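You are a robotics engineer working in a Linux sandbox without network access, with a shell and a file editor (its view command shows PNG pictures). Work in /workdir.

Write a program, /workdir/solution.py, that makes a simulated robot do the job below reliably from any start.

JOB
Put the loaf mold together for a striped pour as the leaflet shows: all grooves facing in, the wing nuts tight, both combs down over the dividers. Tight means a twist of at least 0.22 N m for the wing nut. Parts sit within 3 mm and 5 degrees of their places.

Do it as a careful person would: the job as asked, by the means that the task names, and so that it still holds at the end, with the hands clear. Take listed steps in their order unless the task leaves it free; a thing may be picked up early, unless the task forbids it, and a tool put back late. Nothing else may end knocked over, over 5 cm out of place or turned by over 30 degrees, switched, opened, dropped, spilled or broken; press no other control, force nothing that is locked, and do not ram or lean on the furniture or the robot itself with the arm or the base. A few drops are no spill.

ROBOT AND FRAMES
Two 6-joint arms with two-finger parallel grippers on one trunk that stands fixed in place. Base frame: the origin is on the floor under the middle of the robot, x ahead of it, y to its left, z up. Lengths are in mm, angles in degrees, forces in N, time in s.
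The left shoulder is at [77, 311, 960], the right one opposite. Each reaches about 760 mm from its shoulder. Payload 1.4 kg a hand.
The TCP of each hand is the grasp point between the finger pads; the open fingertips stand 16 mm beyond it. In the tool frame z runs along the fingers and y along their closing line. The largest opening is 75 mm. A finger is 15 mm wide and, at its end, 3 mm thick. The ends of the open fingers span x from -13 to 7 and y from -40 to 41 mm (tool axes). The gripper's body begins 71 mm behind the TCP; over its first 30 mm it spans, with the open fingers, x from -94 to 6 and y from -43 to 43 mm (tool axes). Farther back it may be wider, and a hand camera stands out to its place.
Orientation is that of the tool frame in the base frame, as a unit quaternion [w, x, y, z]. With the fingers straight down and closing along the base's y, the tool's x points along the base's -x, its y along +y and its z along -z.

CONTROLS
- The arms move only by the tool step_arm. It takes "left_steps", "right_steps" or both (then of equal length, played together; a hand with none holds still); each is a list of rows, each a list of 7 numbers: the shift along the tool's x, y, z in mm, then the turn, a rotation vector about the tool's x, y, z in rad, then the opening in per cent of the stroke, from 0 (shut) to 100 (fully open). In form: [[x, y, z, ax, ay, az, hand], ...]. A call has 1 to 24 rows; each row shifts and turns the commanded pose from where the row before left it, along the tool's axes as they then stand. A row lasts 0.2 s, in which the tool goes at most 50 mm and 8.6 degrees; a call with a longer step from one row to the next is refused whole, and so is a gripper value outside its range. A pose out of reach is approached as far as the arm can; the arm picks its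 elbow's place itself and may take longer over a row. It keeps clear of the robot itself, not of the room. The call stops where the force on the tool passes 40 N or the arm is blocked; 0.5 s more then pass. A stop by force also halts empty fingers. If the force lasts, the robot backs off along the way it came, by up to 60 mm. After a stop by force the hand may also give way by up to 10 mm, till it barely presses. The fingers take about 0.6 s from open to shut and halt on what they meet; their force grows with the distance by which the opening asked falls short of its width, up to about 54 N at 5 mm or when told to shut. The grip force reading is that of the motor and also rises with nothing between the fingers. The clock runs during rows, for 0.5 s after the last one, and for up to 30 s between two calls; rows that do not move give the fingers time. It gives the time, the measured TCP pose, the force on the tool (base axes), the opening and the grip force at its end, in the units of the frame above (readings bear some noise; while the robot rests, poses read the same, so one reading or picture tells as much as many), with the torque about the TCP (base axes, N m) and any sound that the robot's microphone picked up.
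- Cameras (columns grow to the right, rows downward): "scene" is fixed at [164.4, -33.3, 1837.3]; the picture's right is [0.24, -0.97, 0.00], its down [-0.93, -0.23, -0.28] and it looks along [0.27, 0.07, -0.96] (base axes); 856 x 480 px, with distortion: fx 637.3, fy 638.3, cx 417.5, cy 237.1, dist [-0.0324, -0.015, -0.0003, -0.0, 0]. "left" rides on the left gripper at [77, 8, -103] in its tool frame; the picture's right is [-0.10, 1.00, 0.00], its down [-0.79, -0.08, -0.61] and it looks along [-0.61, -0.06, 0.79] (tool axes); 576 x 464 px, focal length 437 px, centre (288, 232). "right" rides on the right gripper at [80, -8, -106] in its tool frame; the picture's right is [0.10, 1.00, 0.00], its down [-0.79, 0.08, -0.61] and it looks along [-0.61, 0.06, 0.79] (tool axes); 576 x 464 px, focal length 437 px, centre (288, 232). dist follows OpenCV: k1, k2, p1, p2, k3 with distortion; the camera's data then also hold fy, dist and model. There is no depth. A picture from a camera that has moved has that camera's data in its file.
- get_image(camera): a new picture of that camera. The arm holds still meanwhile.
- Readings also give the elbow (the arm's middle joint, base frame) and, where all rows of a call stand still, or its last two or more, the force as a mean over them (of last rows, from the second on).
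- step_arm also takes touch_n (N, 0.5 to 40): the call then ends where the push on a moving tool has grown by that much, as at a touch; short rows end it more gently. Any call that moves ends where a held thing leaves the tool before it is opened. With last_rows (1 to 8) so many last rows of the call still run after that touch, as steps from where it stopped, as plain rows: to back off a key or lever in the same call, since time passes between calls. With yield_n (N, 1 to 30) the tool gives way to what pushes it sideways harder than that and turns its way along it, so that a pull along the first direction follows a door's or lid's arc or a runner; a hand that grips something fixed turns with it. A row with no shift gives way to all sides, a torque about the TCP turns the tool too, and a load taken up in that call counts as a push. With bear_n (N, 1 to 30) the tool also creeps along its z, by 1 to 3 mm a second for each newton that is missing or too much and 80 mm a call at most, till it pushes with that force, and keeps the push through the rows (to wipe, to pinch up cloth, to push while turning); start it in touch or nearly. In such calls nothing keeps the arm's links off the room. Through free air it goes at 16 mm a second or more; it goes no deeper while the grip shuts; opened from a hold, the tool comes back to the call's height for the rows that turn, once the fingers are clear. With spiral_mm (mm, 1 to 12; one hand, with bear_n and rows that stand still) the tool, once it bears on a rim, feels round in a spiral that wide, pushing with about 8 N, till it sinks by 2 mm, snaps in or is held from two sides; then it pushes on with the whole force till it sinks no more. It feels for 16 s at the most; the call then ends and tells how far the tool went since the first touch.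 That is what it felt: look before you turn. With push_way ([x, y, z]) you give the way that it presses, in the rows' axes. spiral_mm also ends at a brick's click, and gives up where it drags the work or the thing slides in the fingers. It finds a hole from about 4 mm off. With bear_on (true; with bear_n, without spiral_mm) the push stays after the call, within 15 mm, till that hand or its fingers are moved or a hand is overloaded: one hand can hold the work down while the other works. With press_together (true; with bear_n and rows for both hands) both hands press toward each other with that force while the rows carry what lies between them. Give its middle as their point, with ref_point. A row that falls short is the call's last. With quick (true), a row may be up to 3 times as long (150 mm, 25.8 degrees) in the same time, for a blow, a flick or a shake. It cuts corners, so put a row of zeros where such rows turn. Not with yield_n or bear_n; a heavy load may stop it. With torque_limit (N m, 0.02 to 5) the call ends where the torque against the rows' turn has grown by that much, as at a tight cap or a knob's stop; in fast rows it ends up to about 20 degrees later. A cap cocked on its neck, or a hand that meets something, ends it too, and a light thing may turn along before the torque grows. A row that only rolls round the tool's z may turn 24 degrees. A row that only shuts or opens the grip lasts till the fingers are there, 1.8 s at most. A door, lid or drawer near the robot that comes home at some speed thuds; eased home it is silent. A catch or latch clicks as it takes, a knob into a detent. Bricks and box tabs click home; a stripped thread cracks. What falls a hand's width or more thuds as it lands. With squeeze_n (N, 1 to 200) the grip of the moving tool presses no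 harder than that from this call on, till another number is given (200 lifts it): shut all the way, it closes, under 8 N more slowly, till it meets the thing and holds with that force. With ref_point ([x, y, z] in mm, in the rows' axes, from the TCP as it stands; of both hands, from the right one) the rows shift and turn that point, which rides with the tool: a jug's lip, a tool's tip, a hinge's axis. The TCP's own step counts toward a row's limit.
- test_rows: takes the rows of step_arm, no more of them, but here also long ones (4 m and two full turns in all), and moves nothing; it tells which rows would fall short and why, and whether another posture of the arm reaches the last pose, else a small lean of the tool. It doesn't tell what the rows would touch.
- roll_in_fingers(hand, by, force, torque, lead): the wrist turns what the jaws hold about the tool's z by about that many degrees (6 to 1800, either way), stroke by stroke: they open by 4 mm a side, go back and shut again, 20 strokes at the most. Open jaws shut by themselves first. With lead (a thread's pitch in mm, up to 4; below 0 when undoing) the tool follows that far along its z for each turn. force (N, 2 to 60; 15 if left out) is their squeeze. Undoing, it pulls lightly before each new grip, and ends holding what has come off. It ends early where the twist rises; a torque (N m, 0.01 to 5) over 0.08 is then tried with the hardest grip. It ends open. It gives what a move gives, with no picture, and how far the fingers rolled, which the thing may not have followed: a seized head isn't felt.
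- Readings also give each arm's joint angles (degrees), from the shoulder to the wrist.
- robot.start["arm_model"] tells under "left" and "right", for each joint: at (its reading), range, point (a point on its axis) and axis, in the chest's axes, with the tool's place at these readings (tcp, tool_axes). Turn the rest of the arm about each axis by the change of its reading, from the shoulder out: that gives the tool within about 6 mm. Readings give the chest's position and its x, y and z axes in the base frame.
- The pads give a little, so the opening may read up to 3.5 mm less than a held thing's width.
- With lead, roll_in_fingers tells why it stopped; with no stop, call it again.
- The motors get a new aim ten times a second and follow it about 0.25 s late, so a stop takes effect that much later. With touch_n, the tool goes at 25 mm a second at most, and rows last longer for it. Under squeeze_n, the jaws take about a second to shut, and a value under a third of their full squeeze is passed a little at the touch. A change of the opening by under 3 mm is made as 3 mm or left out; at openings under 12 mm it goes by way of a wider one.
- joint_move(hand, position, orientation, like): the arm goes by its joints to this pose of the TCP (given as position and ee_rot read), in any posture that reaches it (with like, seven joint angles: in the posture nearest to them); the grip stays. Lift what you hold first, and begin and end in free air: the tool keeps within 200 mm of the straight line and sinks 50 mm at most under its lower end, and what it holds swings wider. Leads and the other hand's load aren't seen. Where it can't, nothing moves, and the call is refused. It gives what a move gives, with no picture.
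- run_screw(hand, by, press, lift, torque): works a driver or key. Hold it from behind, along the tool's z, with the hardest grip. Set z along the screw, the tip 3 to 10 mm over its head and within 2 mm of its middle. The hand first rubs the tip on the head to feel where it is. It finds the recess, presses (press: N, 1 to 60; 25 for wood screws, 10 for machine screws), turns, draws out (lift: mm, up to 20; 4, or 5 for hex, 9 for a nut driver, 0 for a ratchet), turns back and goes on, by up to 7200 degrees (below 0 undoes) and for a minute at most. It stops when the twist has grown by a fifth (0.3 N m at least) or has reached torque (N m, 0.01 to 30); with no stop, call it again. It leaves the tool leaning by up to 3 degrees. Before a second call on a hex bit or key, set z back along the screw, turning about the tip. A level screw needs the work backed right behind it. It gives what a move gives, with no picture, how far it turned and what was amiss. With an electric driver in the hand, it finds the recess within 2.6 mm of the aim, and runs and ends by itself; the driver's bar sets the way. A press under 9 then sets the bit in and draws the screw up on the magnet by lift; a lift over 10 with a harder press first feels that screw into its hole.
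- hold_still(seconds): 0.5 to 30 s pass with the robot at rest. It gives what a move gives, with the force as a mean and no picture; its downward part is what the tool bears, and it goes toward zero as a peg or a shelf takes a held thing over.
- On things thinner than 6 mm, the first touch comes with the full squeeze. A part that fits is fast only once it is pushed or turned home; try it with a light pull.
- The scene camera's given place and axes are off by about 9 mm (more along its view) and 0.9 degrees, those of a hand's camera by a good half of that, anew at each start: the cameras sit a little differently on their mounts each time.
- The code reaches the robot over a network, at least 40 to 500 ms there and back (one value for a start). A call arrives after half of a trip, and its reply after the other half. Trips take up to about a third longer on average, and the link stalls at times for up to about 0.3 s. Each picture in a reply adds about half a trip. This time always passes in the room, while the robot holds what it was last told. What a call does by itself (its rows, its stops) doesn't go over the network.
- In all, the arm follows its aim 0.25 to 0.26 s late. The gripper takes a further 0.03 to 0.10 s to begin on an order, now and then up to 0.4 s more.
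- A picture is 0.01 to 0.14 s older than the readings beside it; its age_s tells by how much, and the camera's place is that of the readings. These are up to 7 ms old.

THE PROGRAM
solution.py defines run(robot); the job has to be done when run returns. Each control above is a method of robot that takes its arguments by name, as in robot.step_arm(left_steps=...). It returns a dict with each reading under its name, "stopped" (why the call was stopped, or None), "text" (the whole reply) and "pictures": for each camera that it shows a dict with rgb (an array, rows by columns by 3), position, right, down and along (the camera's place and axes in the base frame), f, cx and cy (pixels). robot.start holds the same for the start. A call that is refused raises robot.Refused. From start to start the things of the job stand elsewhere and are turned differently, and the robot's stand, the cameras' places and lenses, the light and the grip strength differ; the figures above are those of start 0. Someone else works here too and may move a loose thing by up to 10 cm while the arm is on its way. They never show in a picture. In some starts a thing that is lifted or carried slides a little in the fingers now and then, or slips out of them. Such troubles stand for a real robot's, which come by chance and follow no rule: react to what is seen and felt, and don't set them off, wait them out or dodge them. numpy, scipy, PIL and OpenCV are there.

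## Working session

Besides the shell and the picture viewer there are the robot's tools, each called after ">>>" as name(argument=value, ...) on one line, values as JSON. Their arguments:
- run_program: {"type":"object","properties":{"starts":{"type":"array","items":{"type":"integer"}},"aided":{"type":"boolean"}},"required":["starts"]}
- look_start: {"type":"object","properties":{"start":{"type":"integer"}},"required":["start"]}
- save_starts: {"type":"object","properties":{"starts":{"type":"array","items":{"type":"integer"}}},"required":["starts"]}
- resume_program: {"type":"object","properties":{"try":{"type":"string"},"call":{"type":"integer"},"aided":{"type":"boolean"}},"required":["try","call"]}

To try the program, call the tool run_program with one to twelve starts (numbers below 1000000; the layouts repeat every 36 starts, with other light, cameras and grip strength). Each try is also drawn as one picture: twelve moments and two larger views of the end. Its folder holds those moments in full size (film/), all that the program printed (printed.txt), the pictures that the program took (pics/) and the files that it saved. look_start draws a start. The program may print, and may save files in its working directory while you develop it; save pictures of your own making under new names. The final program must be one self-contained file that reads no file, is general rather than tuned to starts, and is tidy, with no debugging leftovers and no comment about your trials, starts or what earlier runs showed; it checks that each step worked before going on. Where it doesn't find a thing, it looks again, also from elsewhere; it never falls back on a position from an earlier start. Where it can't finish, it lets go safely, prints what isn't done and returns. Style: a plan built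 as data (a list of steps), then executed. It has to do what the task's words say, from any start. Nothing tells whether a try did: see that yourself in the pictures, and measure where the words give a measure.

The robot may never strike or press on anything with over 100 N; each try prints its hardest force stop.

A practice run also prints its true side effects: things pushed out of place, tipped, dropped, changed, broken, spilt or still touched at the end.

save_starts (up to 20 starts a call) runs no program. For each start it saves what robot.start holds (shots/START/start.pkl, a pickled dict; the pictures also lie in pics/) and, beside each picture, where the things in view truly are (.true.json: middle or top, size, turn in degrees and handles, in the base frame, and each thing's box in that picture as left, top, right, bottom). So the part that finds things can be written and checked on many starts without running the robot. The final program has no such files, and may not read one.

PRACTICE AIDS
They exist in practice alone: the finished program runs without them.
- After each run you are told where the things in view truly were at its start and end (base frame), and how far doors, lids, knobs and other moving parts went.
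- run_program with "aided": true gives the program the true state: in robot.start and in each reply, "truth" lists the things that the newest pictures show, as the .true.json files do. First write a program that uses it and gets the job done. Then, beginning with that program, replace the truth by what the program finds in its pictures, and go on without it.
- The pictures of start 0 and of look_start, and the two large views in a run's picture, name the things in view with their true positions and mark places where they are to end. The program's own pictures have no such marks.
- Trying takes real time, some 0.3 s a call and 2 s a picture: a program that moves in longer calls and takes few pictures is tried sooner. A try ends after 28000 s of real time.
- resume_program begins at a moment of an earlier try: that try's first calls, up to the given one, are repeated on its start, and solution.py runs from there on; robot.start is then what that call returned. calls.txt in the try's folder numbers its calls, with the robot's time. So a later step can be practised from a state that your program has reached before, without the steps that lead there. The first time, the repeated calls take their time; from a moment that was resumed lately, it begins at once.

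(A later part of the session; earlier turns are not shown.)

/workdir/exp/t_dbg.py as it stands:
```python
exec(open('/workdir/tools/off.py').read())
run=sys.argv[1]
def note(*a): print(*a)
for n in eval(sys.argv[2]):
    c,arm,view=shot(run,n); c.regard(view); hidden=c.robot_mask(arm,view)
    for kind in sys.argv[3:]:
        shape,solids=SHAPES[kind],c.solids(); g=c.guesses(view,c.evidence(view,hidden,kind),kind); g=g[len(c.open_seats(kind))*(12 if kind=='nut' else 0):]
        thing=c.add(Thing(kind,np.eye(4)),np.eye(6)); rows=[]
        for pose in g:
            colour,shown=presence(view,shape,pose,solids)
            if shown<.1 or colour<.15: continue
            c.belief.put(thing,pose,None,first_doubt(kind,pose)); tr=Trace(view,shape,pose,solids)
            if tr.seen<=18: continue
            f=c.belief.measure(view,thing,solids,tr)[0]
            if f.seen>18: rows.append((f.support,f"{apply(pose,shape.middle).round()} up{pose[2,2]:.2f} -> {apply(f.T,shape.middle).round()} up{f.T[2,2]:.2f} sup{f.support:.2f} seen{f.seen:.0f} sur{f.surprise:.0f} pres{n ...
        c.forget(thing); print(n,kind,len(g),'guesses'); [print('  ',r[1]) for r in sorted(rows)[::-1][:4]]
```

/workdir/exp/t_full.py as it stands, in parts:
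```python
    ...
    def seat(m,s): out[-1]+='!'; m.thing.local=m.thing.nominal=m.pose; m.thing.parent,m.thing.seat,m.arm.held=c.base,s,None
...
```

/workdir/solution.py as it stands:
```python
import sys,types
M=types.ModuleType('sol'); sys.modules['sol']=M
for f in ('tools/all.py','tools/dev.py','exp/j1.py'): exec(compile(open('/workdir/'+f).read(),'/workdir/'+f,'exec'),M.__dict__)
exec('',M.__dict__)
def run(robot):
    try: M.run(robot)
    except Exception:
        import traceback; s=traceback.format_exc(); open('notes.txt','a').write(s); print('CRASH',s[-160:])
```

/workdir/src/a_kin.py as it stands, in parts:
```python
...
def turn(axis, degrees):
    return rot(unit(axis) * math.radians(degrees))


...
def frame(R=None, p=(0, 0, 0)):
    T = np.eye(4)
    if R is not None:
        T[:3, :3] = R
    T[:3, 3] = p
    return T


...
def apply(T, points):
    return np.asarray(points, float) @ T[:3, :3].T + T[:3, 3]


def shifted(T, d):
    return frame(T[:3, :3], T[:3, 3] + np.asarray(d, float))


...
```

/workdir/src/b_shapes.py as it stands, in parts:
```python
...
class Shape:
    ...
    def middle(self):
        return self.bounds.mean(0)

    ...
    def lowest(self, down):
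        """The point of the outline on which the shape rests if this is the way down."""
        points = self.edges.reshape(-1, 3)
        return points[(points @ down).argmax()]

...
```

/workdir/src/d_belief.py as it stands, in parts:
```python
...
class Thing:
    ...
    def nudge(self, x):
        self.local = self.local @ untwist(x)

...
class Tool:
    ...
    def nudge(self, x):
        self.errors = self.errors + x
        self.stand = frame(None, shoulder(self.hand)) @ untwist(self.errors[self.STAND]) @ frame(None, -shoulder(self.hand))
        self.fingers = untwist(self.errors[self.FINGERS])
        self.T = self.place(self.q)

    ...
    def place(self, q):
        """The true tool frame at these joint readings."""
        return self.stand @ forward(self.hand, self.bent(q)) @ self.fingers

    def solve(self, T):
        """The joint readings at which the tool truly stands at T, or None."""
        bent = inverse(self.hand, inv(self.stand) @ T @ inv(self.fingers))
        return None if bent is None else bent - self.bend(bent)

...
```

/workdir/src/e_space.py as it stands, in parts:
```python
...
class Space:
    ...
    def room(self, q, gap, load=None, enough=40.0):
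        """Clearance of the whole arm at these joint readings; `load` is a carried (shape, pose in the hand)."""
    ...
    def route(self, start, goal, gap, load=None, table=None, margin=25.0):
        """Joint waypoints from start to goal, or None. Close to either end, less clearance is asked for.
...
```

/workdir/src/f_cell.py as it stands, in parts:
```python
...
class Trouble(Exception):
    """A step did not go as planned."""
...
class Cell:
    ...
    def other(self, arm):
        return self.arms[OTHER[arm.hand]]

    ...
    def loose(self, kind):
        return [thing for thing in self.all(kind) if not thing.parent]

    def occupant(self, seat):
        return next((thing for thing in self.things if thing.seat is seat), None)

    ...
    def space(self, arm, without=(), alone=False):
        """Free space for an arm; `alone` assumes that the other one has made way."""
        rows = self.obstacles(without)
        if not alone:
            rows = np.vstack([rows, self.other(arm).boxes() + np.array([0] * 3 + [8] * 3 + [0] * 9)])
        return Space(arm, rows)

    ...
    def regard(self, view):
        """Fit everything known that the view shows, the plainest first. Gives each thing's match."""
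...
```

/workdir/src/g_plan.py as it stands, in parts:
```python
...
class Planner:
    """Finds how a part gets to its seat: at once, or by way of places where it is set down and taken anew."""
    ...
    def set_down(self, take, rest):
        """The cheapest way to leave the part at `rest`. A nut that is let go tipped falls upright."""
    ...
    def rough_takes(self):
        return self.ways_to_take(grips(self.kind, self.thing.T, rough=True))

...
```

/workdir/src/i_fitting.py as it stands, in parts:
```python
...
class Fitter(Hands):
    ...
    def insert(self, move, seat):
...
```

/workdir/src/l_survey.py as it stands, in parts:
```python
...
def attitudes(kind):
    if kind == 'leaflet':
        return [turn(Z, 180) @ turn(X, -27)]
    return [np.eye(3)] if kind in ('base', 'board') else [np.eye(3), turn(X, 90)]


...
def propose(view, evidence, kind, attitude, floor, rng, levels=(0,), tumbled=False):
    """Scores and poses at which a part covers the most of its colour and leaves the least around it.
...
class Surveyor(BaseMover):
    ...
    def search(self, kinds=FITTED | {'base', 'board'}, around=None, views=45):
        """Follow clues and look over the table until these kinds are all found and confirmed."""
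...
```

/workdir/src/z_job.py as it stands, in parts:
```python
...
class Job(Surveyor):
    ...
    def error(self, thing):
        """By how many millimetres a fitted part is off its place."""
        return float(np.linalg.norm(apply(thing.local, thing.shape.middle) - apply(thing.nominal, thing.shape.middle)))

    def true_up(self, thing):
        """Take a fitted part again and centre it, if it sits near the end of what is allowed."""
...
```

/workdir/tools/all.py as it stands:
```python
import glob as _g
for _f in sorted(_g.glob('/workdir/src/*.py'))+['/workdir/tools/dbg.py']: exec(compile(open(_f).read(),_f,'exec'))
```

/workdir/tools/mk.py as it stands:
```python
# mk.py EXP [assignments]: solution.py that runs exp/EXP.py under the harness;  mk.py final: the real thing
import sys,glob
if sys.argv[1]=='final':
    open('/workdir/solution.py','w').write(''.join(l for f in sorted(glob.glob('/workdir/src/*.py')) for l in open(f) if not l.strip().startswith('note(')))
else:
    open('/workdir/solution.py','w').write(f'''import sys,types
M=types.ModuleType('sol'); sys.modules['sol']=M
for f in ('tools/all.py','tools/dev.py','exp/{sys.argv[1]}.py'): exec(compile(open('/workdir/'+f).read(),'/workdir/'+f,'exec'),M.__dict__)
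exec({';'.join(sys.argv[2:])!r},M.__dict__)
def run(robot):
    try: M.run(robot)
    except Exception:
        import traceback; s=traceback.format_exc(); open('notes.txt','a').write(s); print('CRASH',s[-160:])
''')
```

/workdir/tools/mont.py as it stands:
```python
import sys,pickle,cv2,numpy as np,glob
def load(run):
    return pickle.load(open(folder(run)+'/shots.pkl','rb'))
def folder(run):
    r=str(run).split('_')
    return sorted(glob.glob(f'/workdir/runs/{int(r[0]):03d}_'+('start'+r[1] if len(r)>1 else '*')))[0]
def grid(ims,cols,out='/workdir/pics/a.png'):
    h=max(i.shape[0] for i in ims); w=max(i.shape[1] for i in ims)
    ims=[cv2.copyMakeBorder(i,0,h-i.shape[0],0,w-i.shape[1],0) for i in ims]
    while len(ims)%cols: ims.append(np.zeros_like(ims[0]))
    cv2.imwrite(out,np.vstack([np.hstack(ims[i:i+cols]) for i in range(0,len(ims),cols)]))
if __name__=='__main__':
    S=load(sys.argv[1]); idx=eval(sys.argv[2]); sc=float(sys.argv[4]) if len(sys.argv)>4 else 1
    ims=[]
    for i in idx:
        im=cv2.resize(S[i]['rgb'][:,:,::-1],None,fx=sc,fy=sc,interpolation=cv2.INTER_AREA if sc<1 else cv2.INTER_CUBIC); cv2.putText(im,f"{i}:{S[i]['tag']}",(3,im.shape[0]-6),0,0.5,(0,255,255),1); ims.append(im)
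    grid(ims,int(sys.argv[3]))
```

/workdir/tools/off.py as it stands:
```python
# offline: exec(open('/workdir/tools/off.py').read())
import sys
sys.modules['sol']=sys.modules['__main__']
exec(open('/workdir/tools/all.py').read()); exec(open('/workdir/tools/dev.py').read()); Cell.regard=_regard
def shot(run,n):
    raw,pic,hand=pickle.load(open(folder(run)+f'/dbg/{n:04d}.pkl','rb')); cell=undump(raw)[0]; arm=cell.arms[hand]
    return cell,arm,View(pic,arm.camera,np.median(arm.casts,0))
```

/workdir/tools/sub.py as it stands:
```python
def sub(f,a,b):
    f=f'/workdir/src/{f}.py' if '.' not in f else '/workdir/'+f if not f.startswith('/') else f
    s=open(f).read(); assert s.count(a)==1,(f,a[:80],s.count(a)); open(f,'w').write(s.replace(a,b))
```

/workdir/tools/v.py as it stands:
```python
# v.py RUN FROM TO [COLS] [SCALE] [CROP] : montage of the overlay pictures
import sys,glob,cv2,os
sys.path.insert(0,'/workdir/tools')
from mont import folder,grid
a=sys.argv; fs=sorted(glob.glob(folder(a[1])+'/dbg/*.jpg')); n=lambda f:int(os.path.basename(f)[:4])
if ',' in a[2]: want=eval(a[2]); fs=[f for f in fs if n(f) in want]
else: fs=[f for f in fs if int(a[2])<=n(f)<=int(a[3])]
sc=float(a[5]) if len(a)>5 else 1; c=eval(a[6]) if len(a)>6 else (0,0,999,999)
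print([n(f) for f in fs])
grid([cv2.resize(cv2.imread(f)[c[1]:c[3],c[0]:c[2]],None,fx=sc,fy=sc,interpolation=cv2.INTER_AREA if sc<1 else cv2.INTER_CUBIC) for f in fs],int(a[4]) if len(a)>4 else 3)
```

```bash
cd /workdir && cat > /tmp/e3.py <<'E'
import sys; sys.path.insert(0,'tools')
from sub import sub
sub('l_survey','''        guesses = [T for score, T in guesses if score > 0.3 * max(s for s, _ in guesses)]
''','''''')
sub('l_survey','''        guesses = [guess for attitude in attitudes(kind) for guess in propose(view, evidence, kind, attitude, floor, self.rng, levels)]
        if fallen:
            guesses += propose(view, evidence, kind, turn(X, 90), floor if kind == 'nut' else on_table, self.rng, levels, True)
''','''        guesses = best_of([guess for attitude in attitudes(kind) for guess in propose(view, evidence, kind, attitude, floor, self.rng, levels)])
        if fallen:
            guesses += best_of(propose(view, evidence, kind, turn(X, 90), floor if kind == 'nut' else on_table, self.rng, levels, True))
''')
sub('l_survey','''def on_table(xy):''','''def best_of(proposals):
    return [T for score, T in proposals if score > 0.3 * max(s for s, _ in proposals)]


def on_table(xy):''')
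sub('l_survey','''np.abs(R[:, 2]) @ half + np.maximum(x[:, 5], 0)])''','''np.abs(R[:, 2]) @ half + np.clip(x[:, 5], 0, MOLD[0, 1, 2])])''')
sub('l_survey','''np.abs(R[:, 2]) @ half + np.maximum(x[:, 5], 0) + inside''','''np.abs(R[:, 2]) @ half + np.clip(x[:, 5], 0, MOLD[0, 1, 2]) + inside''')
E
python /tmp/e3.py; python exp/t_dbg.py 29_116 '[292,304,309]' divider | cut -c1-140; cat /tmp/full.txt; ps aux | grep t_full | head -2
```

```text
292 divider 49 guesses
   [ 447. -223.  786.] up1.00 -> [ 432. -220.  791.] up1.00 sup0.98 seen158 sur10 pres[0.98 1.  ] True
   [ 439. -226.  786.] up1.00 -> [ 432. -220.  791.] up1.00 sup0.98 seen158 sur5 pres[0.98 1.  ] True
   [ 439. -226.  786.] up1.00 -> [ 432. -220.  791.] up1.00 sup0.98 seen158 sur6 pres[0.98 1.  ] True
   [ 427. -250.  786.] up1.00 -> [ 437. -262.  791.] up1.00 sup0.97 seen150 sur21 pres[1. 1.] True
304 divider 49 guesses
   [ 397. -307.  790.] up1.00 -> [ 395. -304.  790.] up1.00 sup0.86 seen97 sur0 pres[0.87 0.89] False
   [ 415. -307.  790.] up1.00 -> [ 402. -306.  785.] up1.00 sup0.85 seen95 sur5 pres[0.91 0.94] False
   [ 323. -280.  926.] up0.60 -> [ 327. -289.  957.] up0.67 sup0.54 seen108 sur27 pres[0.42 0.49] False
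   [ 384. -297.  750.] up0.00 -> [ 385. -278.  749.] up-0.01 sup0.48 seen111 sur12 pres[0.4  0.82] False
309 divider 49 guesses
   [ 436. -260.  750.] up0.00 -> [ 441. -261.  753.] up0.00 sup0.62 seen113 sur5 pres[0.65 1.  ] False
   [ 444. -259.  750.] up0.00 -> [ 437. -262.  756.] up0.00 sup0.62 seen116 sur6 pres[0.63 1.  ] False
   [ 439. -235.  790.] up1.00 -> [ 439. -236.  789.] up1.00 sup0.58 seen84 sur2 pres[0.82 0.95] False
   [ 435. -235.  790.] up1.00 -> [ 439. -237.  788.] up1.00 sup0.56 seen82 sur1 pres[0.82 0.96] False
5 [370. 144.] 0 nr16(14)> nr20(16)> nr28(14)> nr0(10)> nr24(14)> | | | wl12(4)! wl12(4)! pl8(8)> pl8(4)! pl20(4)! nr36(6)! nr24(5)! nr12(14)> nl32(6)! nr12(5)! dr32(5)! dr32(7)! dr36(7)! cr16(12)> cl24(6)! cr28(7)! 50s
8 [360.  -4.] 0 nr16(13)> nr7(12)> nr36(15)> nr12(13)> nr44(14)> nr28(13)> | | | wl12(3)! wl16(4)! pl8(9)> pl4(4)! pl4(10)> pl32(5)! nr4(4)! nr4(4)! nr24(5)! nr4(4)! dr12(4)! dr8(5)! dr16(5)! cr16(5)! cr16(5)! 19s
agent     9577  0.0  0.0   7696  3168 ?        S    02:09   0:00 timeout 500 python exp/t_full.py [5,8,20,24,33]
```

```bash
cd /workdir && grep -h "TOW\|towed\|   base\|found base" runs/029_start118/notes.txt | cut -c1-200; python tools/v.py 29_118 150 175 4 0.5; cat > /tmp/t1.py <<'E'
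exec(open('/workdir/tools/off.py').read())
for run,n0 in (('29_113',130),('29_118',159)):
    ns=sorted(int(f[-8:-4]) for f in glob.glob(folder(run)+'/dbg/*.pkl')); n=max(k for k in ns if k<=n0)
    c,arm,view=shot(run,n); c.regard(view)
    for t in c.loose('nut'):
        p=Planner(c,t); print(run,n,t.middle.round(),round(t.T[2,2],2),'low',round(apply(t.T,t.shape.lowest(-t.T[2,:3]))[2],1),'takes',len(p.takes),len(p.rough_takes()),t.failures)
E
python /tmp/t1.py
```

```text
[2]    found base [532.17  41.9  788.99] 92 1.0 0.89 182 19
[140] TOW [-11.26 155.58   0.51  -0.09   0.05 -90.01] [ 0.  0.  0.  0. -0.  0.] [(array([78., 61.]), 0, 11), (array([-78., -61.]), 0, 33)]
[153]    towed [ 0.72 -0.83 -0.    0.04  0.06  6.  ] p[449.6  97.3 827.1] aim-read[  5.3 -10.3   2.6] F[-1.   2.4 -0.2] M[-0.2   0.19 -0.03] gap 6.0 g 18.7  p[304.3 -46.  825.9] aim-read[-7.4 12.6  6.
[154]    towed [-2.67  0.21  0.    0.03  0.06  1.59] p[451.5  92.8 826.6] aim-read[  8.3 -13.3   3.2] F[-0.9  2.  -1.6] M[-0.19  0.16 -0.07] gap 6.0 g 19.0  p[295.6 -39.4 825.7] aim-read[-2.1 15.2  8.
[159]    base [-3.8   0.15 -1.05  0.06 -0.55  1.13]
[150, 158, 159, 161, 167, 169, 171, 173, 175]
29_113 130 [ 298. -123.  750.] -0.07 low 741.9 takes 17 122 0
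29_113 130 [ 376. -205.  758.] 1.0 low 748.1 takes 23 76 0
29_113 130 [ 346. -368.  750.] 1.0 low 740.0 takes 21 60 0
29_113 130 [ 455. -361.  749.] 1.0 low 739.8 takes 17 38 0
29_118 159 [ 300. -443.  750.] 1.0 low 740.1 takes 18 44 0
29_118 159 [ 386. -355.  756.] -0.08 low 748.7 takes 13 106 0
29_118 159 [421. 527. 750.] 1.0 low 740.2 takes 15 45 0
29_118 159 [370. 153. 747.] -0.47 low 740.5 takes 2 36 4
```

View /workdir/pics/a.png

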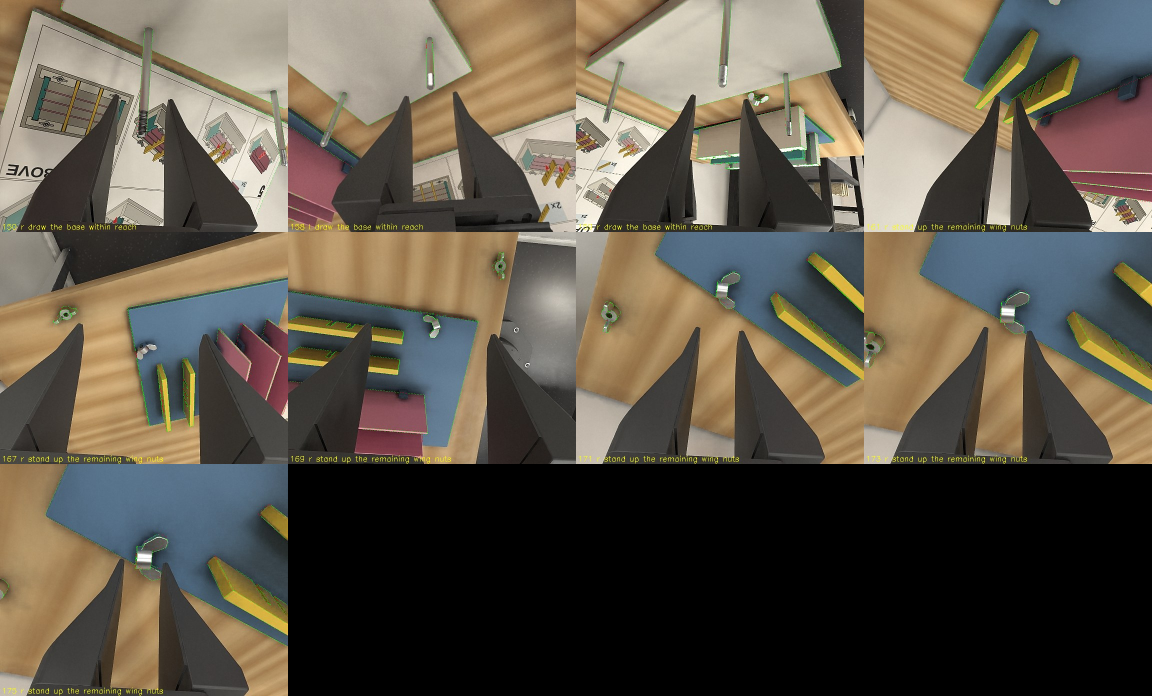

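```bash
cd /workdir && cat > /tmp/e4.py <<'E'
import sys; sys.path.insert(0,'tools')
from sub import sub
sub('z_job','''        for thing in parts:
            if self.error(thing) > TOLERANCE:
                print(f'Not done: {thing.seat.name} is {self.error(thing):.1f} mm off its place.')
''','''        for seat in SEATS:
            thing = self.occupant(seat)
            if thing is None or thing.misses > 2:
                raise Trouble(f'{seat.name} is not seen in its place')
            if seat.kind != 'nut' and self.error(thing) > TOLERANCE:
                if seat.kind != 'wall':
                    self.true_up(thing)
                raise Trouble(f'{seat.name} is off its place')
''')
E
python /tmp/e4.py; cat /tmp/full.txt | tail -3; python tools/mk.py j1 "STOP=10"
```

```text
5 [370. 144.] 0 nr16(14)> nr20(16)> nr28(14)> nr0(10)> nr24(14)> | | | wl12(4)! wl12(4)! pl8(8)> pl8(4)! pl20(4)! nr36(6)! nr24(5)! nr12(14)> nl32(6)! nr12(5)! dr32(5)! dr32(7)! dr36(7)! cr16(12)> cl24(6)! cr28(7)! 50s
8 [360.  -4.] 0 nr16(13)> nr7(12)> nr36(15)> nr12(13)> nr44(14)> nr28(13)> | | | wl12(3)! wl16(4)! pl8(9)> pl4(4)! pl4(10)> pl32(5)! nr4(4)! nr4(4)! nr24(5)! nr4(4)! dr12(4)! dr8(5)! dr16(5)! cr16(5)! cr16(5)! 19s
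20 [360. -30.] 0 nr16(14)> nr0(11)> nr32(14)> nr16(12)> | | DRAWd[74.  0.] DRAWd[74.  0.] DRAWd[74.  0.] nr21(15)> nr32(14)> | wl20(5)! wl12(3)! pl36(6)! pl4(9)> pl8(3)! nr4(4)! nr4(4)! nr20(5)! nr24(5)! dr12(4)! dr16(5)! dr8(5)! cr12(5)! cr16(5)! 28s
```

>>> run_program(starts=[113,117])

```text
start 113: the program ran to its end; ended at 1189 s after 631 calls; force stops 0; side effects: none; picture: runs/030_start113/film.png
truly, at the start (base frame, mm): mold base middle [514.0, 127.0, 789.0], turned -81.0 degrees; long wall middle [443.0, 553.0, 783.0], turned 173.0 degrees; grooved end plate middle [550.0, 416.0, 783.0], turned -85.0 degrees; long wall middle [478.0, 483.0, 783.0], turned 5.0 degrees; grooved end plate middle [420.0, 404.0, 783.0], turned -85.0 degrees; divider middle [512.0, -65.0, 790.0], turned -1.0 degrees; divider middle [512.0, -105.0, 790.0], turned -1.0 degrees; divider middle [511.0, -145.0, 790.0], turned -1.0 degrees; spacer comb middle [525.0, -202.0, 767.0], turned -91.0 degrees; spacer comb middle [524.0, -247.0, 767.0], turned -91.0 degrees; wing nut middle [367.0, 99.0, 747.0], turned -127.0 degrees; wing nut middle [321.0, -256.0, 747.0], turned -81.0 degrees; wing nut middle [471.0, -318.0, 747.0], turned -79.0 degrees; wing nut middle [298.0, -122.0, 747.0], turned -122.0 degrees; mold divider board middle [486.0, -161.0, 754.0], turned -91.0 degrees; mold wall board middle [481.0, 455.0, 750.0], turned -85.0 degrees
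truly, at the end (base frame, mm): mold base middle [370.0, 142.0, 789.0], turned -92.0 degrees; long wall middle [309.0, 143.0, 796.0], turned 88.0 degrees; long wall middle [431.0, 140.0, 796.0], turned -92.0 degrees; grooved end plate middle [366.0, 35.0, 796.0], turned -92.0 degrees; divider middle [513.0, -65.0, 790.0], turned -1.0 degrees; divider middle [512.0, -105.0, 790.0], turned -1.0 degrees; divider middle [511.0, -145.0, 790.0], turned -1.0 degrees; spacer comb middle [525.0, -202.0, 767.0], turned -91.0 degrees; spacer comb middle [524.0, -247.0, 767.0], turned -91.0 degrees; wing nut middle [337.0, -78.0, 749.0], turned 95.0 degrees; wing nut middle [385.0, -240.0, 757.0], turned 149.0 degrees; wing nut middle [526.0, -372.0, 749.0], turned 8.0 degrees; wing nut middle [429.0, 62.0, 840.0], turned -52.0 degrees; mold divider board middle [486.0, -161.0, 754.0], turned -91.0 degrees; loaf mold leaflet middle [791.0, 196.0, 873.0], turned -88.0 degrees; mold wall board middle [481.0, 455.0, 750.0], turned -85.0 degrees

start 117: the program ran to its end; ended at 453 s after 177 calls; force stops 0; side effects: mo nut is still touched; picture: runs/030_start117/film.png
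truly, at the start (base frame, mm): mold base middle [427.0, 71.0, 789.0], turned -88.0 degrees; long wall middle [373.0, 574.0, 780.0], turned 33.0 degrees; grooved end plate middle [444.0, 359.0, 783.0], turned -89.0 degrees; long wall middle [346.0, 402.0, 783.0], turned 0.0 degrees; grooved end plate middle [314.0, 357.0, 783.0], turned -89.0 degrees; divider middle [406.0, -113.0, 790.0], turned 0.0 degrees; divider middle [406.0, -153.0, 790.0], turned 0.0 degrees; divider middle [406.0, -193.0, 790.0], turned 0.0 degrees; spacer comb middle [421.0, -250.0, 767.0], turned -90.0 degrees; spacer comb middle [421.0, -295.0, 767.0], turned -90.0 degrees; wing nut middle [216.0, -364.0, 747.0], turned -169.0 degrees; wing nut middle [197.0, -148.0, 747.0], turned 80.0 degrees; wing nut middle [315.0, -248.0, 755.0], turned -172.0 degrees; wing nut middle [213.0, 7.0, 747.0], turned 124.0 degrees; mold divider board middle [381.0, -210.0, 754.0], turned -90.0 degrees; mold wall board middle [379.0, 403.0, 750.0], turned -89.0 degrees
truly, at the end (base frame, mm): mold base middle [427.0, 71.0, 789.0], turned -88.0 degrees; long wall middle [373.0, 574.0, 780.0], turned 33.0 degrees; grooved end plate middle [444.0, 359.0, 783.0], turned -89.0 degrees; long wall middle [346.0, 402.0, 783.0], turned 0.0 degrees; grooved end plate middle [314.0, 357.0, 783.0], turned -89.0 degrees; divider middle [406.0, -113.0, 790.0], turned 0.0 degrees; divider middle [406.0, -153.0, 790.0], turned 0.0 degrees; divider middle [406.0, -193.0, 790.0], turned 0.0 degrees; spacer comb middle [421.0, -250.0, 767.0], turned -90.0 degrees; spacer comb middle [421.0, -295.0, 767.0], turned -90.0 degrees; wing nut middle [196.0, -144.0, 823.0], turned 71.0 degrees; wing nut middle [422.0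, -395.0, 747.0], turned -102.0 degrees; wing nut middle [330.0, -45.0, 746.0], turned 80.0 degrees; mold divider board middle [381.0, -210.0, 754.0], turned -90.0 degrees; mold wall board middle [379.0, 403.0, 750.0], turned -89.0 degrees
STOPPED at stand up the wing nuts no place to put a nut down
```

```bash
cd /workdir; tools/m 30_117 40 200 | cut -c1-210 | grep -v "votes\|examine\|cover" | head -70; tail -2 /tmp/full.txt
```

```text
[44] found wall [365.12 582.37 780.24] 34 1.0 0.99 154 5
[46] found wall [340.82 409.91 783.54] 1 1.0 0.98 250 1
[62] found nut [ 201.69 -144.56 750.26] 81 -0.21 0.96 39 14
[65] found nut [ 223.08 -359.9 747.58] -171 -0.03 0.91 35 3
[74] found leaflet [633.74 121.36 876.77] -94 0.87 0.69 120 11
[76] dropped leaflet [633.75 121.29 876.82]
[86] found leaflet [636.94 165.6 873.52] -93 0.87 0.93 132 32
[88] REPORT [off 9] +leaflet[637. 166.] table 182.5,-527.5
[88] STEP 1 stand up the wing nuts cpu 72
[88] TAKE nut right [213.97 11.64 749.25] lean 24 [-0. -1. 0.05] 35.0
[95] at grip [ 0.42 -0.75 0.11 0.22 0.19 -0.04]
[97] shut p[220.5 16.1 757.6] F[-0.2 0.1 1.9] gap 34.3 g 16.6 
[98] lifted p[220.3 16.8 800.1] F[-0.5 -0.2 -0.8] gap 34.3 g 16.9 
[99] in hand [ 0.65 -2.97 0.88 -1.19 -1.18 1.73]
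[99] PUT nut [ 478. -374.26 740. ]
[100] TROUBLE lost sight of a nut
[100] RECOVER lost sight of a nut ['nut']
[107] found nut [330.01 -36.61 746.76] 91 -0.15 0.85 30 2
[109] dropped nut [330.12 -37. 748.47]
[109] found nut [328.13 -36.48 754.13] 87 -0.56 0.95 57 26
[112] TAKE nut right [ 321.87 -241.28 755.01] lean 7 [ 0.06 -1. -0.04] 11.5
[119] at grip [-0.18 0.6 2.23 -0.04 0.03 -0.02]
[121] shut p[ 322.1 -245.4 769. ] F[ 0.4 -0.2 0.1] gap 12.7 g 15.7 
[122] lifted p[ 323.1 -245. 815.4] F[-0.8 0. -1.8] gap 12.7 g 15.2 
[123] in hand [-4.92 2.91 -0.98 4.83 1.28 -0.79]
[123] PUT nut [ 441.51 -388.7 747.65]
[127] down [ 1.12 -1.03 -0.03 -0.12 -0.08 0.07] p[ 434.6 -391.5 761.4] F[ 0.5 0.5 -0.2] gap 12.7 g 15.5 
[131] TAKE nut right [ 431.74 -387.62 747.45] lean 44 [-0.28 -0.96 0.01] 35.0
[133] TROUBLE lost sight of a nut
[133] RECOVER lost sight of a nut ['nut']
[139] found nut [ 431.47 -385.52 756.25] 77 -0.16 1.0 36 8
[141] TAKE nut right [ 201.15 -144.05 749.19] lean 20 [ 0.01 -0.99 0.12] 11.5
[151] at grip [-0.36 -0.57 2.16 0.24 -0.45 -0.1 ]
[153] shut p[ 197.6 -144.3 761.5] F[0.5 0.3 0.7] gap 12.7 g 15.2 
[154] lifted p[ 198.6 -144.4 807.3] F[ 1.1 -0.3 -1. ] gap 12.7 g 15.1 
[155] follow nut 0.48 False
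[155] follow nut 0.69 [ -6.58 11.73 -1.6 2.11 -2.08 -15.1 ]
[155] in hand [ -5.42 15.77 0.07 15.32 -0.26 -15.19]
[155] TROUBLE no place to put a nut down
[155] RECOVER no place to put a nut down []
[159] TROUBLE no place to put a nut down
[159] RECOVER no place to put a nut down []
[162] TROUBLE no place to put a nut down
[162] RECOVER no place to put a nut down []
[165] TROUBLE no place to put a nut down
[165] RECOVER no place to put a nut down []
[168] TROUBLE no place to put a nut down
[168] RECOVER no place to put a nut down []
[171] TROUBLE no place to put a nut down
[171] RECOVER no place to put a nut down []
[174] TROUBLE no place to put a nut down
[174] RECOVER no place to put a nut down []
[177] TROUBLE no place to put a nut down
[177] STOPPED stand up the wing nuts no place to put a nut down
24 [370. 145.] 0 nr7(10)> nr24(14)> nl32(14)> nr7(11)> nr44(13)> | | SWEEP[225. 111.][16. 76.]l12(9) nl20(13)> | wl8(3)! wl12(4)! pl4(8)> pl4(3)! pl12(3)! nl4(4)! nl8(5)! nr0(12)> nl24(5)! nr24(5)! dl20(4)! dr32(6)! dl28(6)! cr4(10)> cl20(5)! cr28(7)! 32s
33 [400.  10.] 2 nr14(12)> nr28(13)> nr7(11)> nr28(14)> nr24(16)> | | DRAWd[-74.   1.] SWEEP[ 657. -116.][-45.  25.]r45(23) nr40(17)> | wl24(5)! wl35(7)H(8)! pl32(5)! pl28(10)> pl8(4)! nr4(4)! nr4(4)! nr20(4)! nr32(6)! dr16(4)! dr24(6)! dr20(6)! cr20(6)! cr20(6)! 65s
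```

```bash
cd /workdir && grep "STEP\|TROUBLE\|REPORT\|seated\|started\|tight \|SWEEP\|DRAW" runs/030_start113/notes.txt | cut -c1-150
```

```text
[0] STEP 0 find the parts cpu 0
[64] REPORT [off 6] +board[485. 459.] +leaflet[773. 200.] table 282.5,-487.5
[64] STEP 1 stand up the wing nuts cpu 60
[154] TROUBLE lost sight of a nut
[175] TROUBLE lost sight of a nut
[203] TROUBLE no way for the left arm
[214] TROUBLE lost sight of a nut
[280] TROUBLE lost sight of a nut
[304] TROUBLE lost sight of a nut
[314] STEP 2 draw the base within reach cpu 151
[332] STEP 3 stand up the remaining wing nuts cpu 154
[332] STEP 4 fit long wall 1 cpu 154
[366]    seated [-0.09 -0.34  0.22  0.13  0.01  0.08]
[366] STEP 5 fit long wall 2 cpu 158
[396]    seated [-0.52  0.79  0.43 -0.04  0.06 -0.08]
[396] STEP 6 fit end plate 1 cpu 161
[432]    seated [0.89 0.09 0.23 0.18 0.2  0.55]
[432] STEP 7 fit end plate 2 cpu 165
[479]    seated [-0.48 -0.42  0.49 -0.05 -0.07  0.14]
[479] STEP 8 start wing nut 1 cpu 169
[514]    started [-0.02 -0.06 -0.58  0.06 -0.07  1.73]
[514] STEP 9 tighten wing nut 1 cpu 172
[631]    tight 0.53
```

```bash
cd /workdir && tools/m 30_113 130 315 | cut -c1-150 | grep -v "votes\|examine\|cover\|RECOVER\|lifted" | head -90
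```

```text
[131] shut p[ 399.7 -240.1 771.2] F[-0.1 0. 1.3] gap 8.6 g 37.2 
[133] in hand [ 0.58 -0.7 0.16 0.82 -1.56 2.73]
[133] PUT nut [ 409.69 -320.64 747.65]
[137] down [ 0.13 0.12 0.71 -0.14 0.06 0. ] p[ 403.3 -323.4 763.7] F[-0.4 -0.5 3.9] gap 8.6 g 37.3 
[141] TAKE nut right [ 405.91 -330.71 747.3 ] lean 32 [-0.28 0.96 0. ] 35.0
[146] at grip [-0.09 0.75 0.06 -0.12 0.25 0.26]
[148] shut p[ 403.9 -338.5 757.4] F[-0.6 -0.4 1.9] gap 33.6 g 16.4 
[150] in hand [ 0.17 -0.29 -0.74 0.69 -0.62 -0.53]
[150] PUT nut [ 388.22 -368.85 740. ]
[154] TROUBLE lost sight of a nut
[161] found nut [ 391.09 -372.54 750.38] 89 0.99 0.95 34 3
[163] TAKE nut right [ 327.85 -254.83 748.31] lean 24 [-0. 1. 0.02] 35.0
[170] at grip [ 0.23 0.84 -0.05 0.08 0.03 0.13]
[172] shut p[ 321.5 -255.3 758.1] F[-0.3 -0.5 -0.2] gap 34.4 g 14.9 
[174] in hand [-0.1 -0.36 0.65 0.67 0.4 -0.68]
[174] PUT nut [ 398.06 -200.86 748. ]
[175] TROUBLE lost sight of a nut
[184] found nut [ 364.6 -232.79 752.28] 52 -0.48 0.92 62 7
[186] TAKE nut left [373.39 101.71 747.39] lean 32 [0.08 0.98 0.18] 35.0
[197] at grip [ 0.44 0.43 -0.2 0.27 -0. -0.25]
[199] shut p[368. 105.3 758.5] F[-0.5 0.4 2.4] gap 34.0 g 15.4 
[201] in hand [-0.39 0.48 -0.03 1.05 1.98 -1.57]
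[201] PUT nut [375.87 -89.47 748. ]
[203] TROUBLE no way for the left arm
[206] PUT nut [456.28 345. 755.65]
[210] down [ 0.3 0.35 -0.09 0.16 -0.06 0. ] p[453.8 360.9 766.5] F[-1.5 -0.1 0.7] gap 34.0 g 15.0 
[214] TROUBLE lost sight of a nut
[220] found nut [453.76 355.34 756.14] 8 -0.0 0.99 32 2
[222] TAKE nut right [ 478.03 -316.47 747.87] lean 36 [-0. 1. -0.01] 35.0
[229] at grip [-0.02 1.45 0.41 -0.13 -0.13 0.04]
[231] shut p[ 470.7 -318. 756.3] F[-1.1 -0.5 2.1] gap 34.4 g 15.9 
[233] in hand [-0.1 -0.49 1.85 0.04 0.86 -3.9 ]
[233] PUT nut [ 536.95 -375.48 740. ]
[237] down [-0.02 -0.74 -0.33 0.11 0.14 0.15] p[ 536.3 -375. 761.6] F[0.4 0.8 3.5] gap 34.4 g 15.6 
[241] TAKE nut right [ 364.65 -232.26 754.89] lean 21 [0.02 0.87 0.49] 35.0
[252] at grip [-0.29 0.47 1.09 -0.1 0.06 0.13]
[254] shut p[ 360.1 -229.6 765.2] F[ 0. -0.5 4.3] gap 34.4 g 15.2 
[256] in hand [ 0.08 0.57 -0.75 0.64 -0.62 -0.15]
[256] PUT nut [ 481.11 -353.34 747.65]
[260] down [-0.41 1.3 -0.56 0.06 -0.07 -0.17] p[ 473.9 -346.5 758.7] F[-0.3 0.3 1.5] gap 34.4 g 14.6 
[264] TAKE nut right [ 473.71 -348.53 746.98] lean 24 [-0.27 0.96 0. ] 35.0
[271] at grip [-0.11 -0.44 -0.41 0.01 -0.08 0.05]
[273] shut p[ 469. -345.5 757.1] F[-1. 0.4 4.7] gap 33.6 g 15.3 
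[275] in hand [ 0.57 -0.05 -0.31 1.88 -2.08 0.02]
[275] PUT nut [ 387.12 -236.57 748. ]
[280] TROUBLE lost sight of a nut
[289] found nut [ 390.84 -238.56 757.79] 149 0.99 0.97 27 1
[291] TAKE nut left [453.59 354.54 755.14] lean 24 [-0.22 0.98 0.02] 35.0
[298] at grip [-0.62 -0.43 -0.66 -0.04 0.01 -0.16]
[300] shut p[449.7 360.3 765.4] F[ 0. -0.4 3. ] gap 33.8 g 15.7 
[302] in hand [ 0.26 0.7 -0.5 1.33 -1.47 -1.08]
[302] PUT nut [378.14 -89.91 748. ]
[304] TROUBLE lost sight of a nut
[312] found nut [342.17 -76.76 749.76] 95 1.0 0.96 28 2
[314] STEP 2 draw the base within reach cpu 151
[314] TOW [ 42.8 143.22 0.15 0.01 0. -6. ] [ 0. 0. 0. 0. -0. -0.] [(array([78., 61.]), 20, 0), (array([-78., 61.]), -20,
```

```bash
cd /workdir && cat tools/zoom.py; python tools/zoom.py 30_117 '[117,123,125,130,133,139,146,148,150,155,159,177]' nut 70
```

```text
# zoom.py RUN '[n,..]' KIND [HALF] [COLS]: raw + overlay crops round the held/last thing of this kind
import sys; sys.path.insert(0,'/workdir/tools')
exec(open('/workdir/tools/off.py').read())
from mont import folder,grid
run,ns,kind=sys.argv[1],eval(sys.argv[2]),sys.argv[3]; h=int(sys.argv[4]) if len(sys.argv)>4 else 40
ims=[]
for n in ns:
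    raw,pic,hand=pickle.load(open(folder(run)+f'/dbg/{n:04d}.pkl','rb')); cell=undump(raw)[0]; arm=cell.arms[hand]
    view=View(pic,arm.camera,np.median(arm.casts,0)); ts=cell.all(kind); t=next((t for t in ts if t.held),None) or min(ts,key=lambda t:np.linalg.norm(t.middle-arm.T[:3,3]))
    u,v=view.project(t.middle[None])[0].astype(int); ov=cv2.imread(folder(run)+f'/dbg/{n:04d}.jpg')
    for im in (pic['rgb'][...,2::-1],ov):
        im=cv2.copyMakeBorder(np.ascontiguousarray(im),h,h,h,h,0); ims.append(cv2.resize(im[max(v,0):max(v,0)+2*h,max(u,0):max(u,0)+2*h],(240,240),interpolation=cv2.INTER_CUBIC))
grid(ims,int(sys.argv[5]) if len(sys.argv)>5 else 6)Traceback (most recent call last):
  File "/workdir/tools/zoom.py", line 8, in <module>
    raw,pic,hand=pickle.load(open(folder(run)+f'/dbg/{n:04d}.pkl','rb')); cell=undump(raw)[0]; arm=cell.arms[hand]
                             ~~~~^^^^^^^^^^^^^^^^^^^^^^^^^^^^^^^^^^^^^^
FileNotFoundError: [Errno 2] No such file or directory: '/workdir/runs/030_start117/dbg/0117.pkl'
```

View /workdir/pics/a.png

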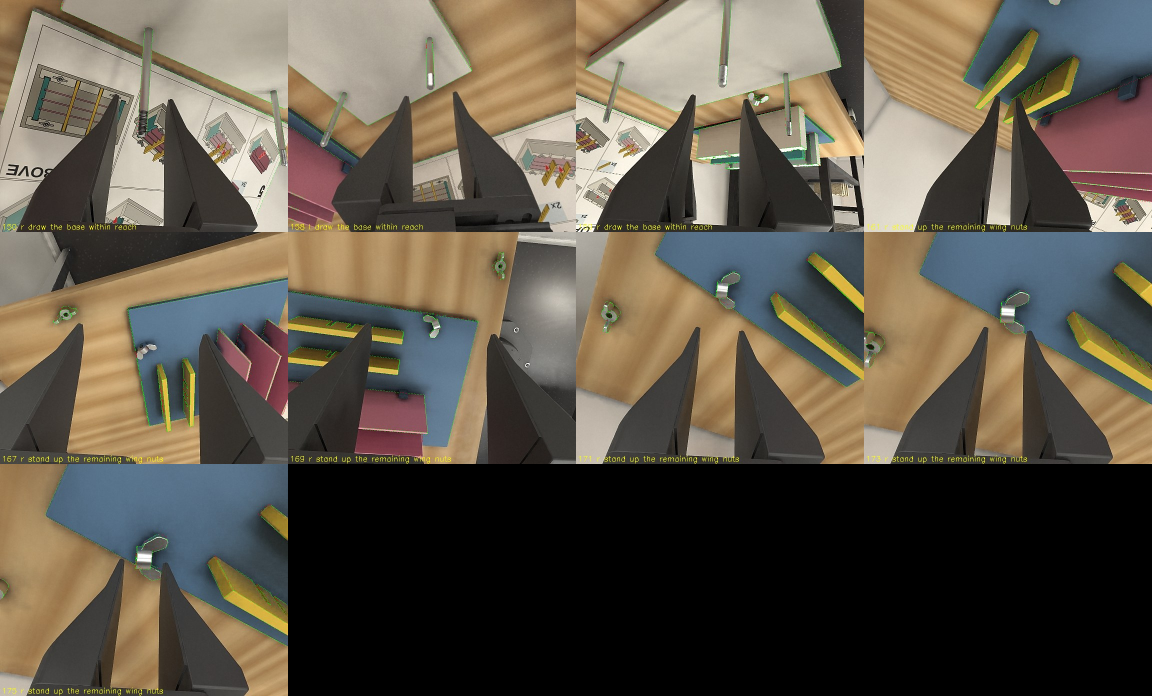

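```bash
cd /workdir && sed -i "s/^for n in ns:/have=sorted(int(f[-8:-4]) for f in glob.glob(folder(run)+'\/dbg\/*.pkl'))\nfor n in sorted({max(k for k in have if k<=n) for n in ns}):/; s/^grid(ims/[cv2.putText(im,str(n),(3,18),0,.6,(0,255,255),2) for im,n in zip(ims[::2],sorted({max(k for k in have if k<=n) for n in ns}))]\ngrid(ims/" tools/zoom.py
for x in "113 154" "113 175" "113 280" "113 304" "117 100"; do set -- $x; echo "== $x"; grep -A3 "^#$2 " runs/030_start$1/replies.txt | cut -c1-330 | head -3; done; python tools/zoom.py 30_117 '[99,123,130,133,146,148,150,155,177]' nut 70
```

```text
== 113 154
#154 step_arm {'right_steps': 4}
t: 350.4
left_position: [264.8, 335.5, 1029.0]
== 113 175
#175 step_arm {'right_steps': 20}
t: 387.2
left_position: [265.1, 335.7, 1029.2]
== 113 280
#280 step_arm {'right_steps': 4}
t: 578.1
left_position: [440.4, 341.8, 835.2]
== 113 304
#304 step_arm {'left_steps': 24}
t: 635.7
left_position: [373.0, -88.0, 804.6]
== 117 100
#100 step_arm {'right_steps': 22}
t: 276.7
left_position: [473.8, 332.0, 1123.9]
```

View /workdir/pics/a.png

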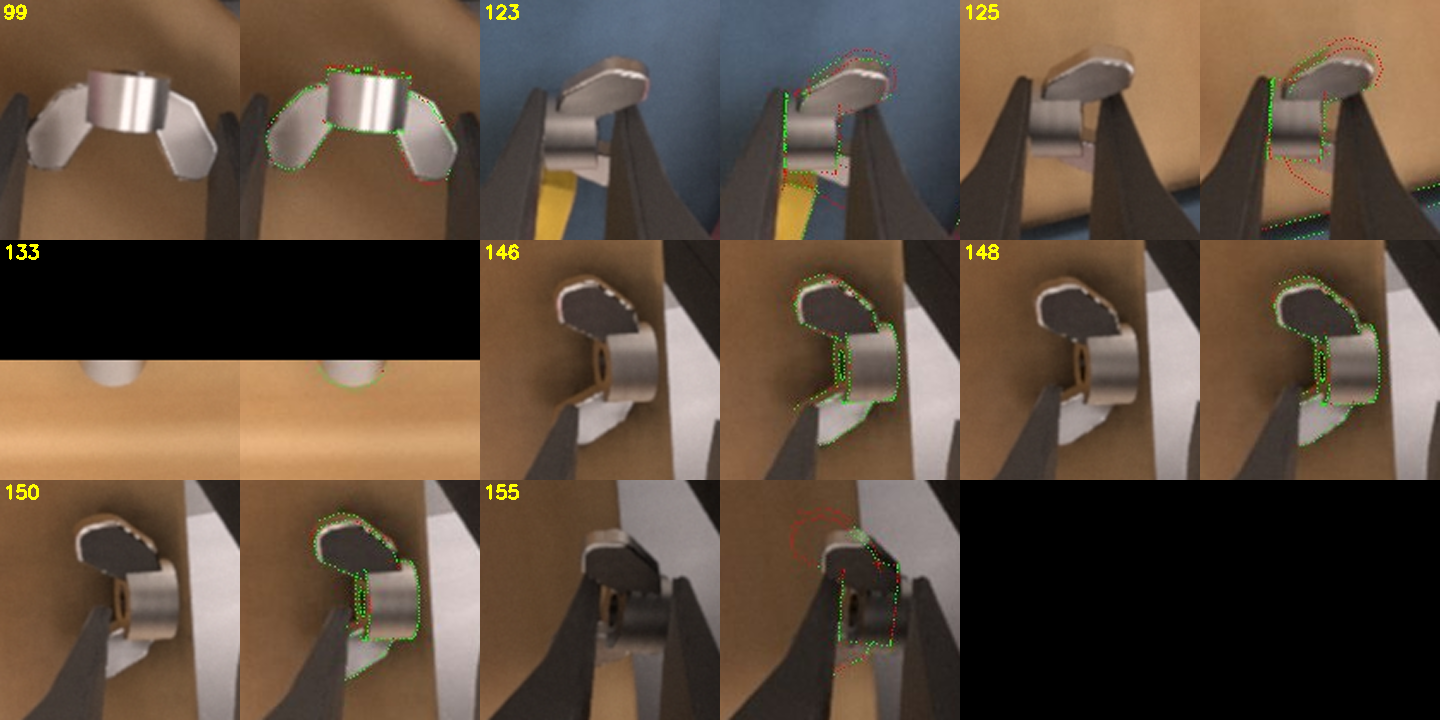

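```bash
cd /workdir && cat > tools/rep.py <<'E'
# rep.py RUN N [N..]: compact replies
import sys,re; sys.path.insert(0,'/workdir/tools')
from mont import folder
t=open(folder(sys.argv[1])+'/replies.txt').read()
for n in sys.argv[2:]:
    m=re.search(rf'^#{n} (.*?)(?=^#\d+ |\Z)',t,re.S|re.M)
    if not m: continue
    L=m[1].split('\n'); h='left' if "'left_steps'" in L[0] else 'right'
    print(n,L[0][9:],'|',' '.join(l.replace(h+'_','') for l in L[1:] if l and not re.match(r'(left|right)_|chest|t:',l) or re.match(h+r'_(position|force|finger|grasp)',l))[:420])
E
python tools/rep.py 30_113 153 154 175 279 280 304; python tools/rep.py 30_117 100; python tools/zoom.py 30_113 '[150,152,174,275,278,302,233,256,201]' nut 70
```

```text
153 {'right_steps': 4} | position: [374.0, -374.4, 765.4] force: [-0.2, -0.2, 0.0] finger_gap: 33.6 grasp_force: 16.2 right joints allow a turn about the tool's z of: [230.0, -20.0]
154 {'right_steps': 4} | position: [375.2, -377.3, 758.7] force: [0.0, -0.3, -1.0] finger_gap: 13.7 grasp_force: 15.4 right joints allow a turn about the tool's z of: [230.0, -20.0] stopped in row 4 (right hand): the held thing left the tool; the commanded pose is now the measured one
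175 {'right_steps': 20} | position: [374.0, -241.5, 826.3] force: [-0.4, -0.7, -0.1] finger_gap: 13.7 grasp_force: 0.0 right joints allow a turn about the tool's z of: [210.0, -30.0] stopped in row 15 (right hand): the held thing left the tool; the commanded pose is now the measured one
279 {'right_steps': 4} | position: [374.1, -246.7, 772.0] force: [0.4, -0.5, 0.4] finger_gap: 33.6 grasp_force: 15.4 right joints allow a turn about the tool's z of: [220.0, -20.0]
280 {'right_steps': 4} | position: [375.1, -245.9, 766.8] force: [-1.3, -0.1, 0.2] finger_gap: 25.1 grasp_force: 0.1 right joints allow a turn about the tool's z of: [220.0, -20.0] stopped in row 4 (right hand): the held thing left the tool; the commanded pose is now the measured one
304 {'left_steps': 24} | position: [373.0, -88.0, 804.6] force: [-1.7, 2.3, 0.1] finger_gap: 0.0 grasp_force: 27.8 left joints allow a turn about the tool's z of: [30.0, -10.0] stopped in row 24 (left hand): the held thing left the tool; the commanded pose is now the measured one
100 {'right_steps': 22} | position: [355.7, -105.2, 910.8] force: [0.5, 0.4, 0.8] finger_gap: 13.8 grasp_force: 0.0 right joints allow a turn about the tool's z of: [100.0, -140.0] heard: thud stopped in row 7 (right hand): the held thing left the tool; the commanded pose is now the measured one
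```

View /workdir/pics/a.png

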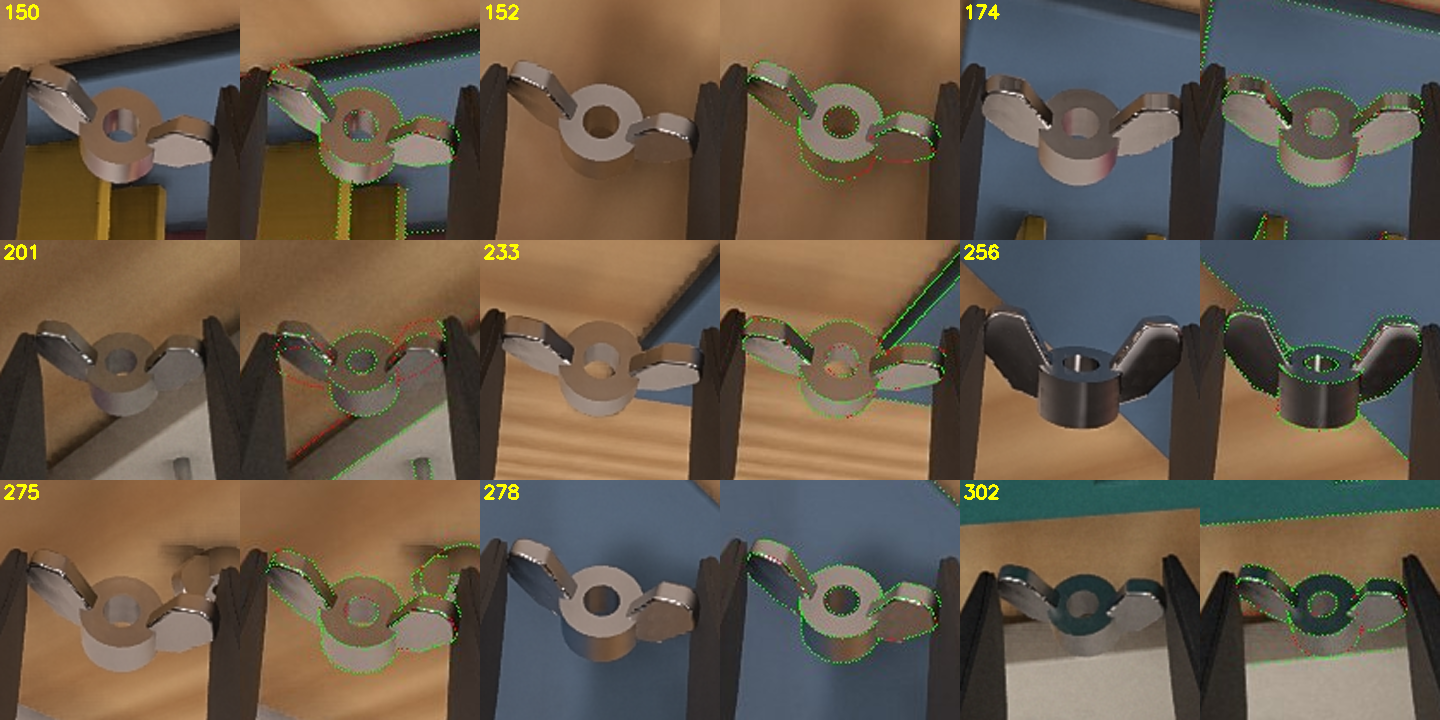

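```bash
cd /workdir && cat > /tmp/t1.py <<'E'
exec(open('/workdir/tools/off.py').read())
c,arm,view=shot('30_113',201); c.regard(view); t=arm.held
o=c.other(arm); o.tool.q=o.tool.solve(frame(TOOL_DOWN,[270,-340,1030])); o.tool.nudge(0)
p=Planner(c,t); print(arm.q.round())
k=0
for yaw in range(0,360,15):
    m=p.set_down(arm.taken,frame(turn(Z,yaw),[375.87,-89.47,748]))
    if m:
        q=arm.tool.solve(shifted(m.pose,LIFT*Z)@inv(t.local)); sp=c.space(arm); t0=time.time()
        print(yaw,round(m.cost,1),q.round(),'room',round(sp.room(q,arm.gap,arm.load),1),round(sp.room(arm.q,arm.gap,arm.load),1),[r and len(r) for r in (sp.route(arm.q,q,arm.gap,arm.load,c.table),sp.route(arm.q,q,arm.gap,arm.load))],round(time.time()-t0,1))
E
python /tmp/t1.py
```

```text
[ 34.  22. 122.  14.  91.  -3.]
300 4.6 [ 68.  64.  62.  57. 129. -80.] room 13.2 40.0 [None, None] 5.9
```

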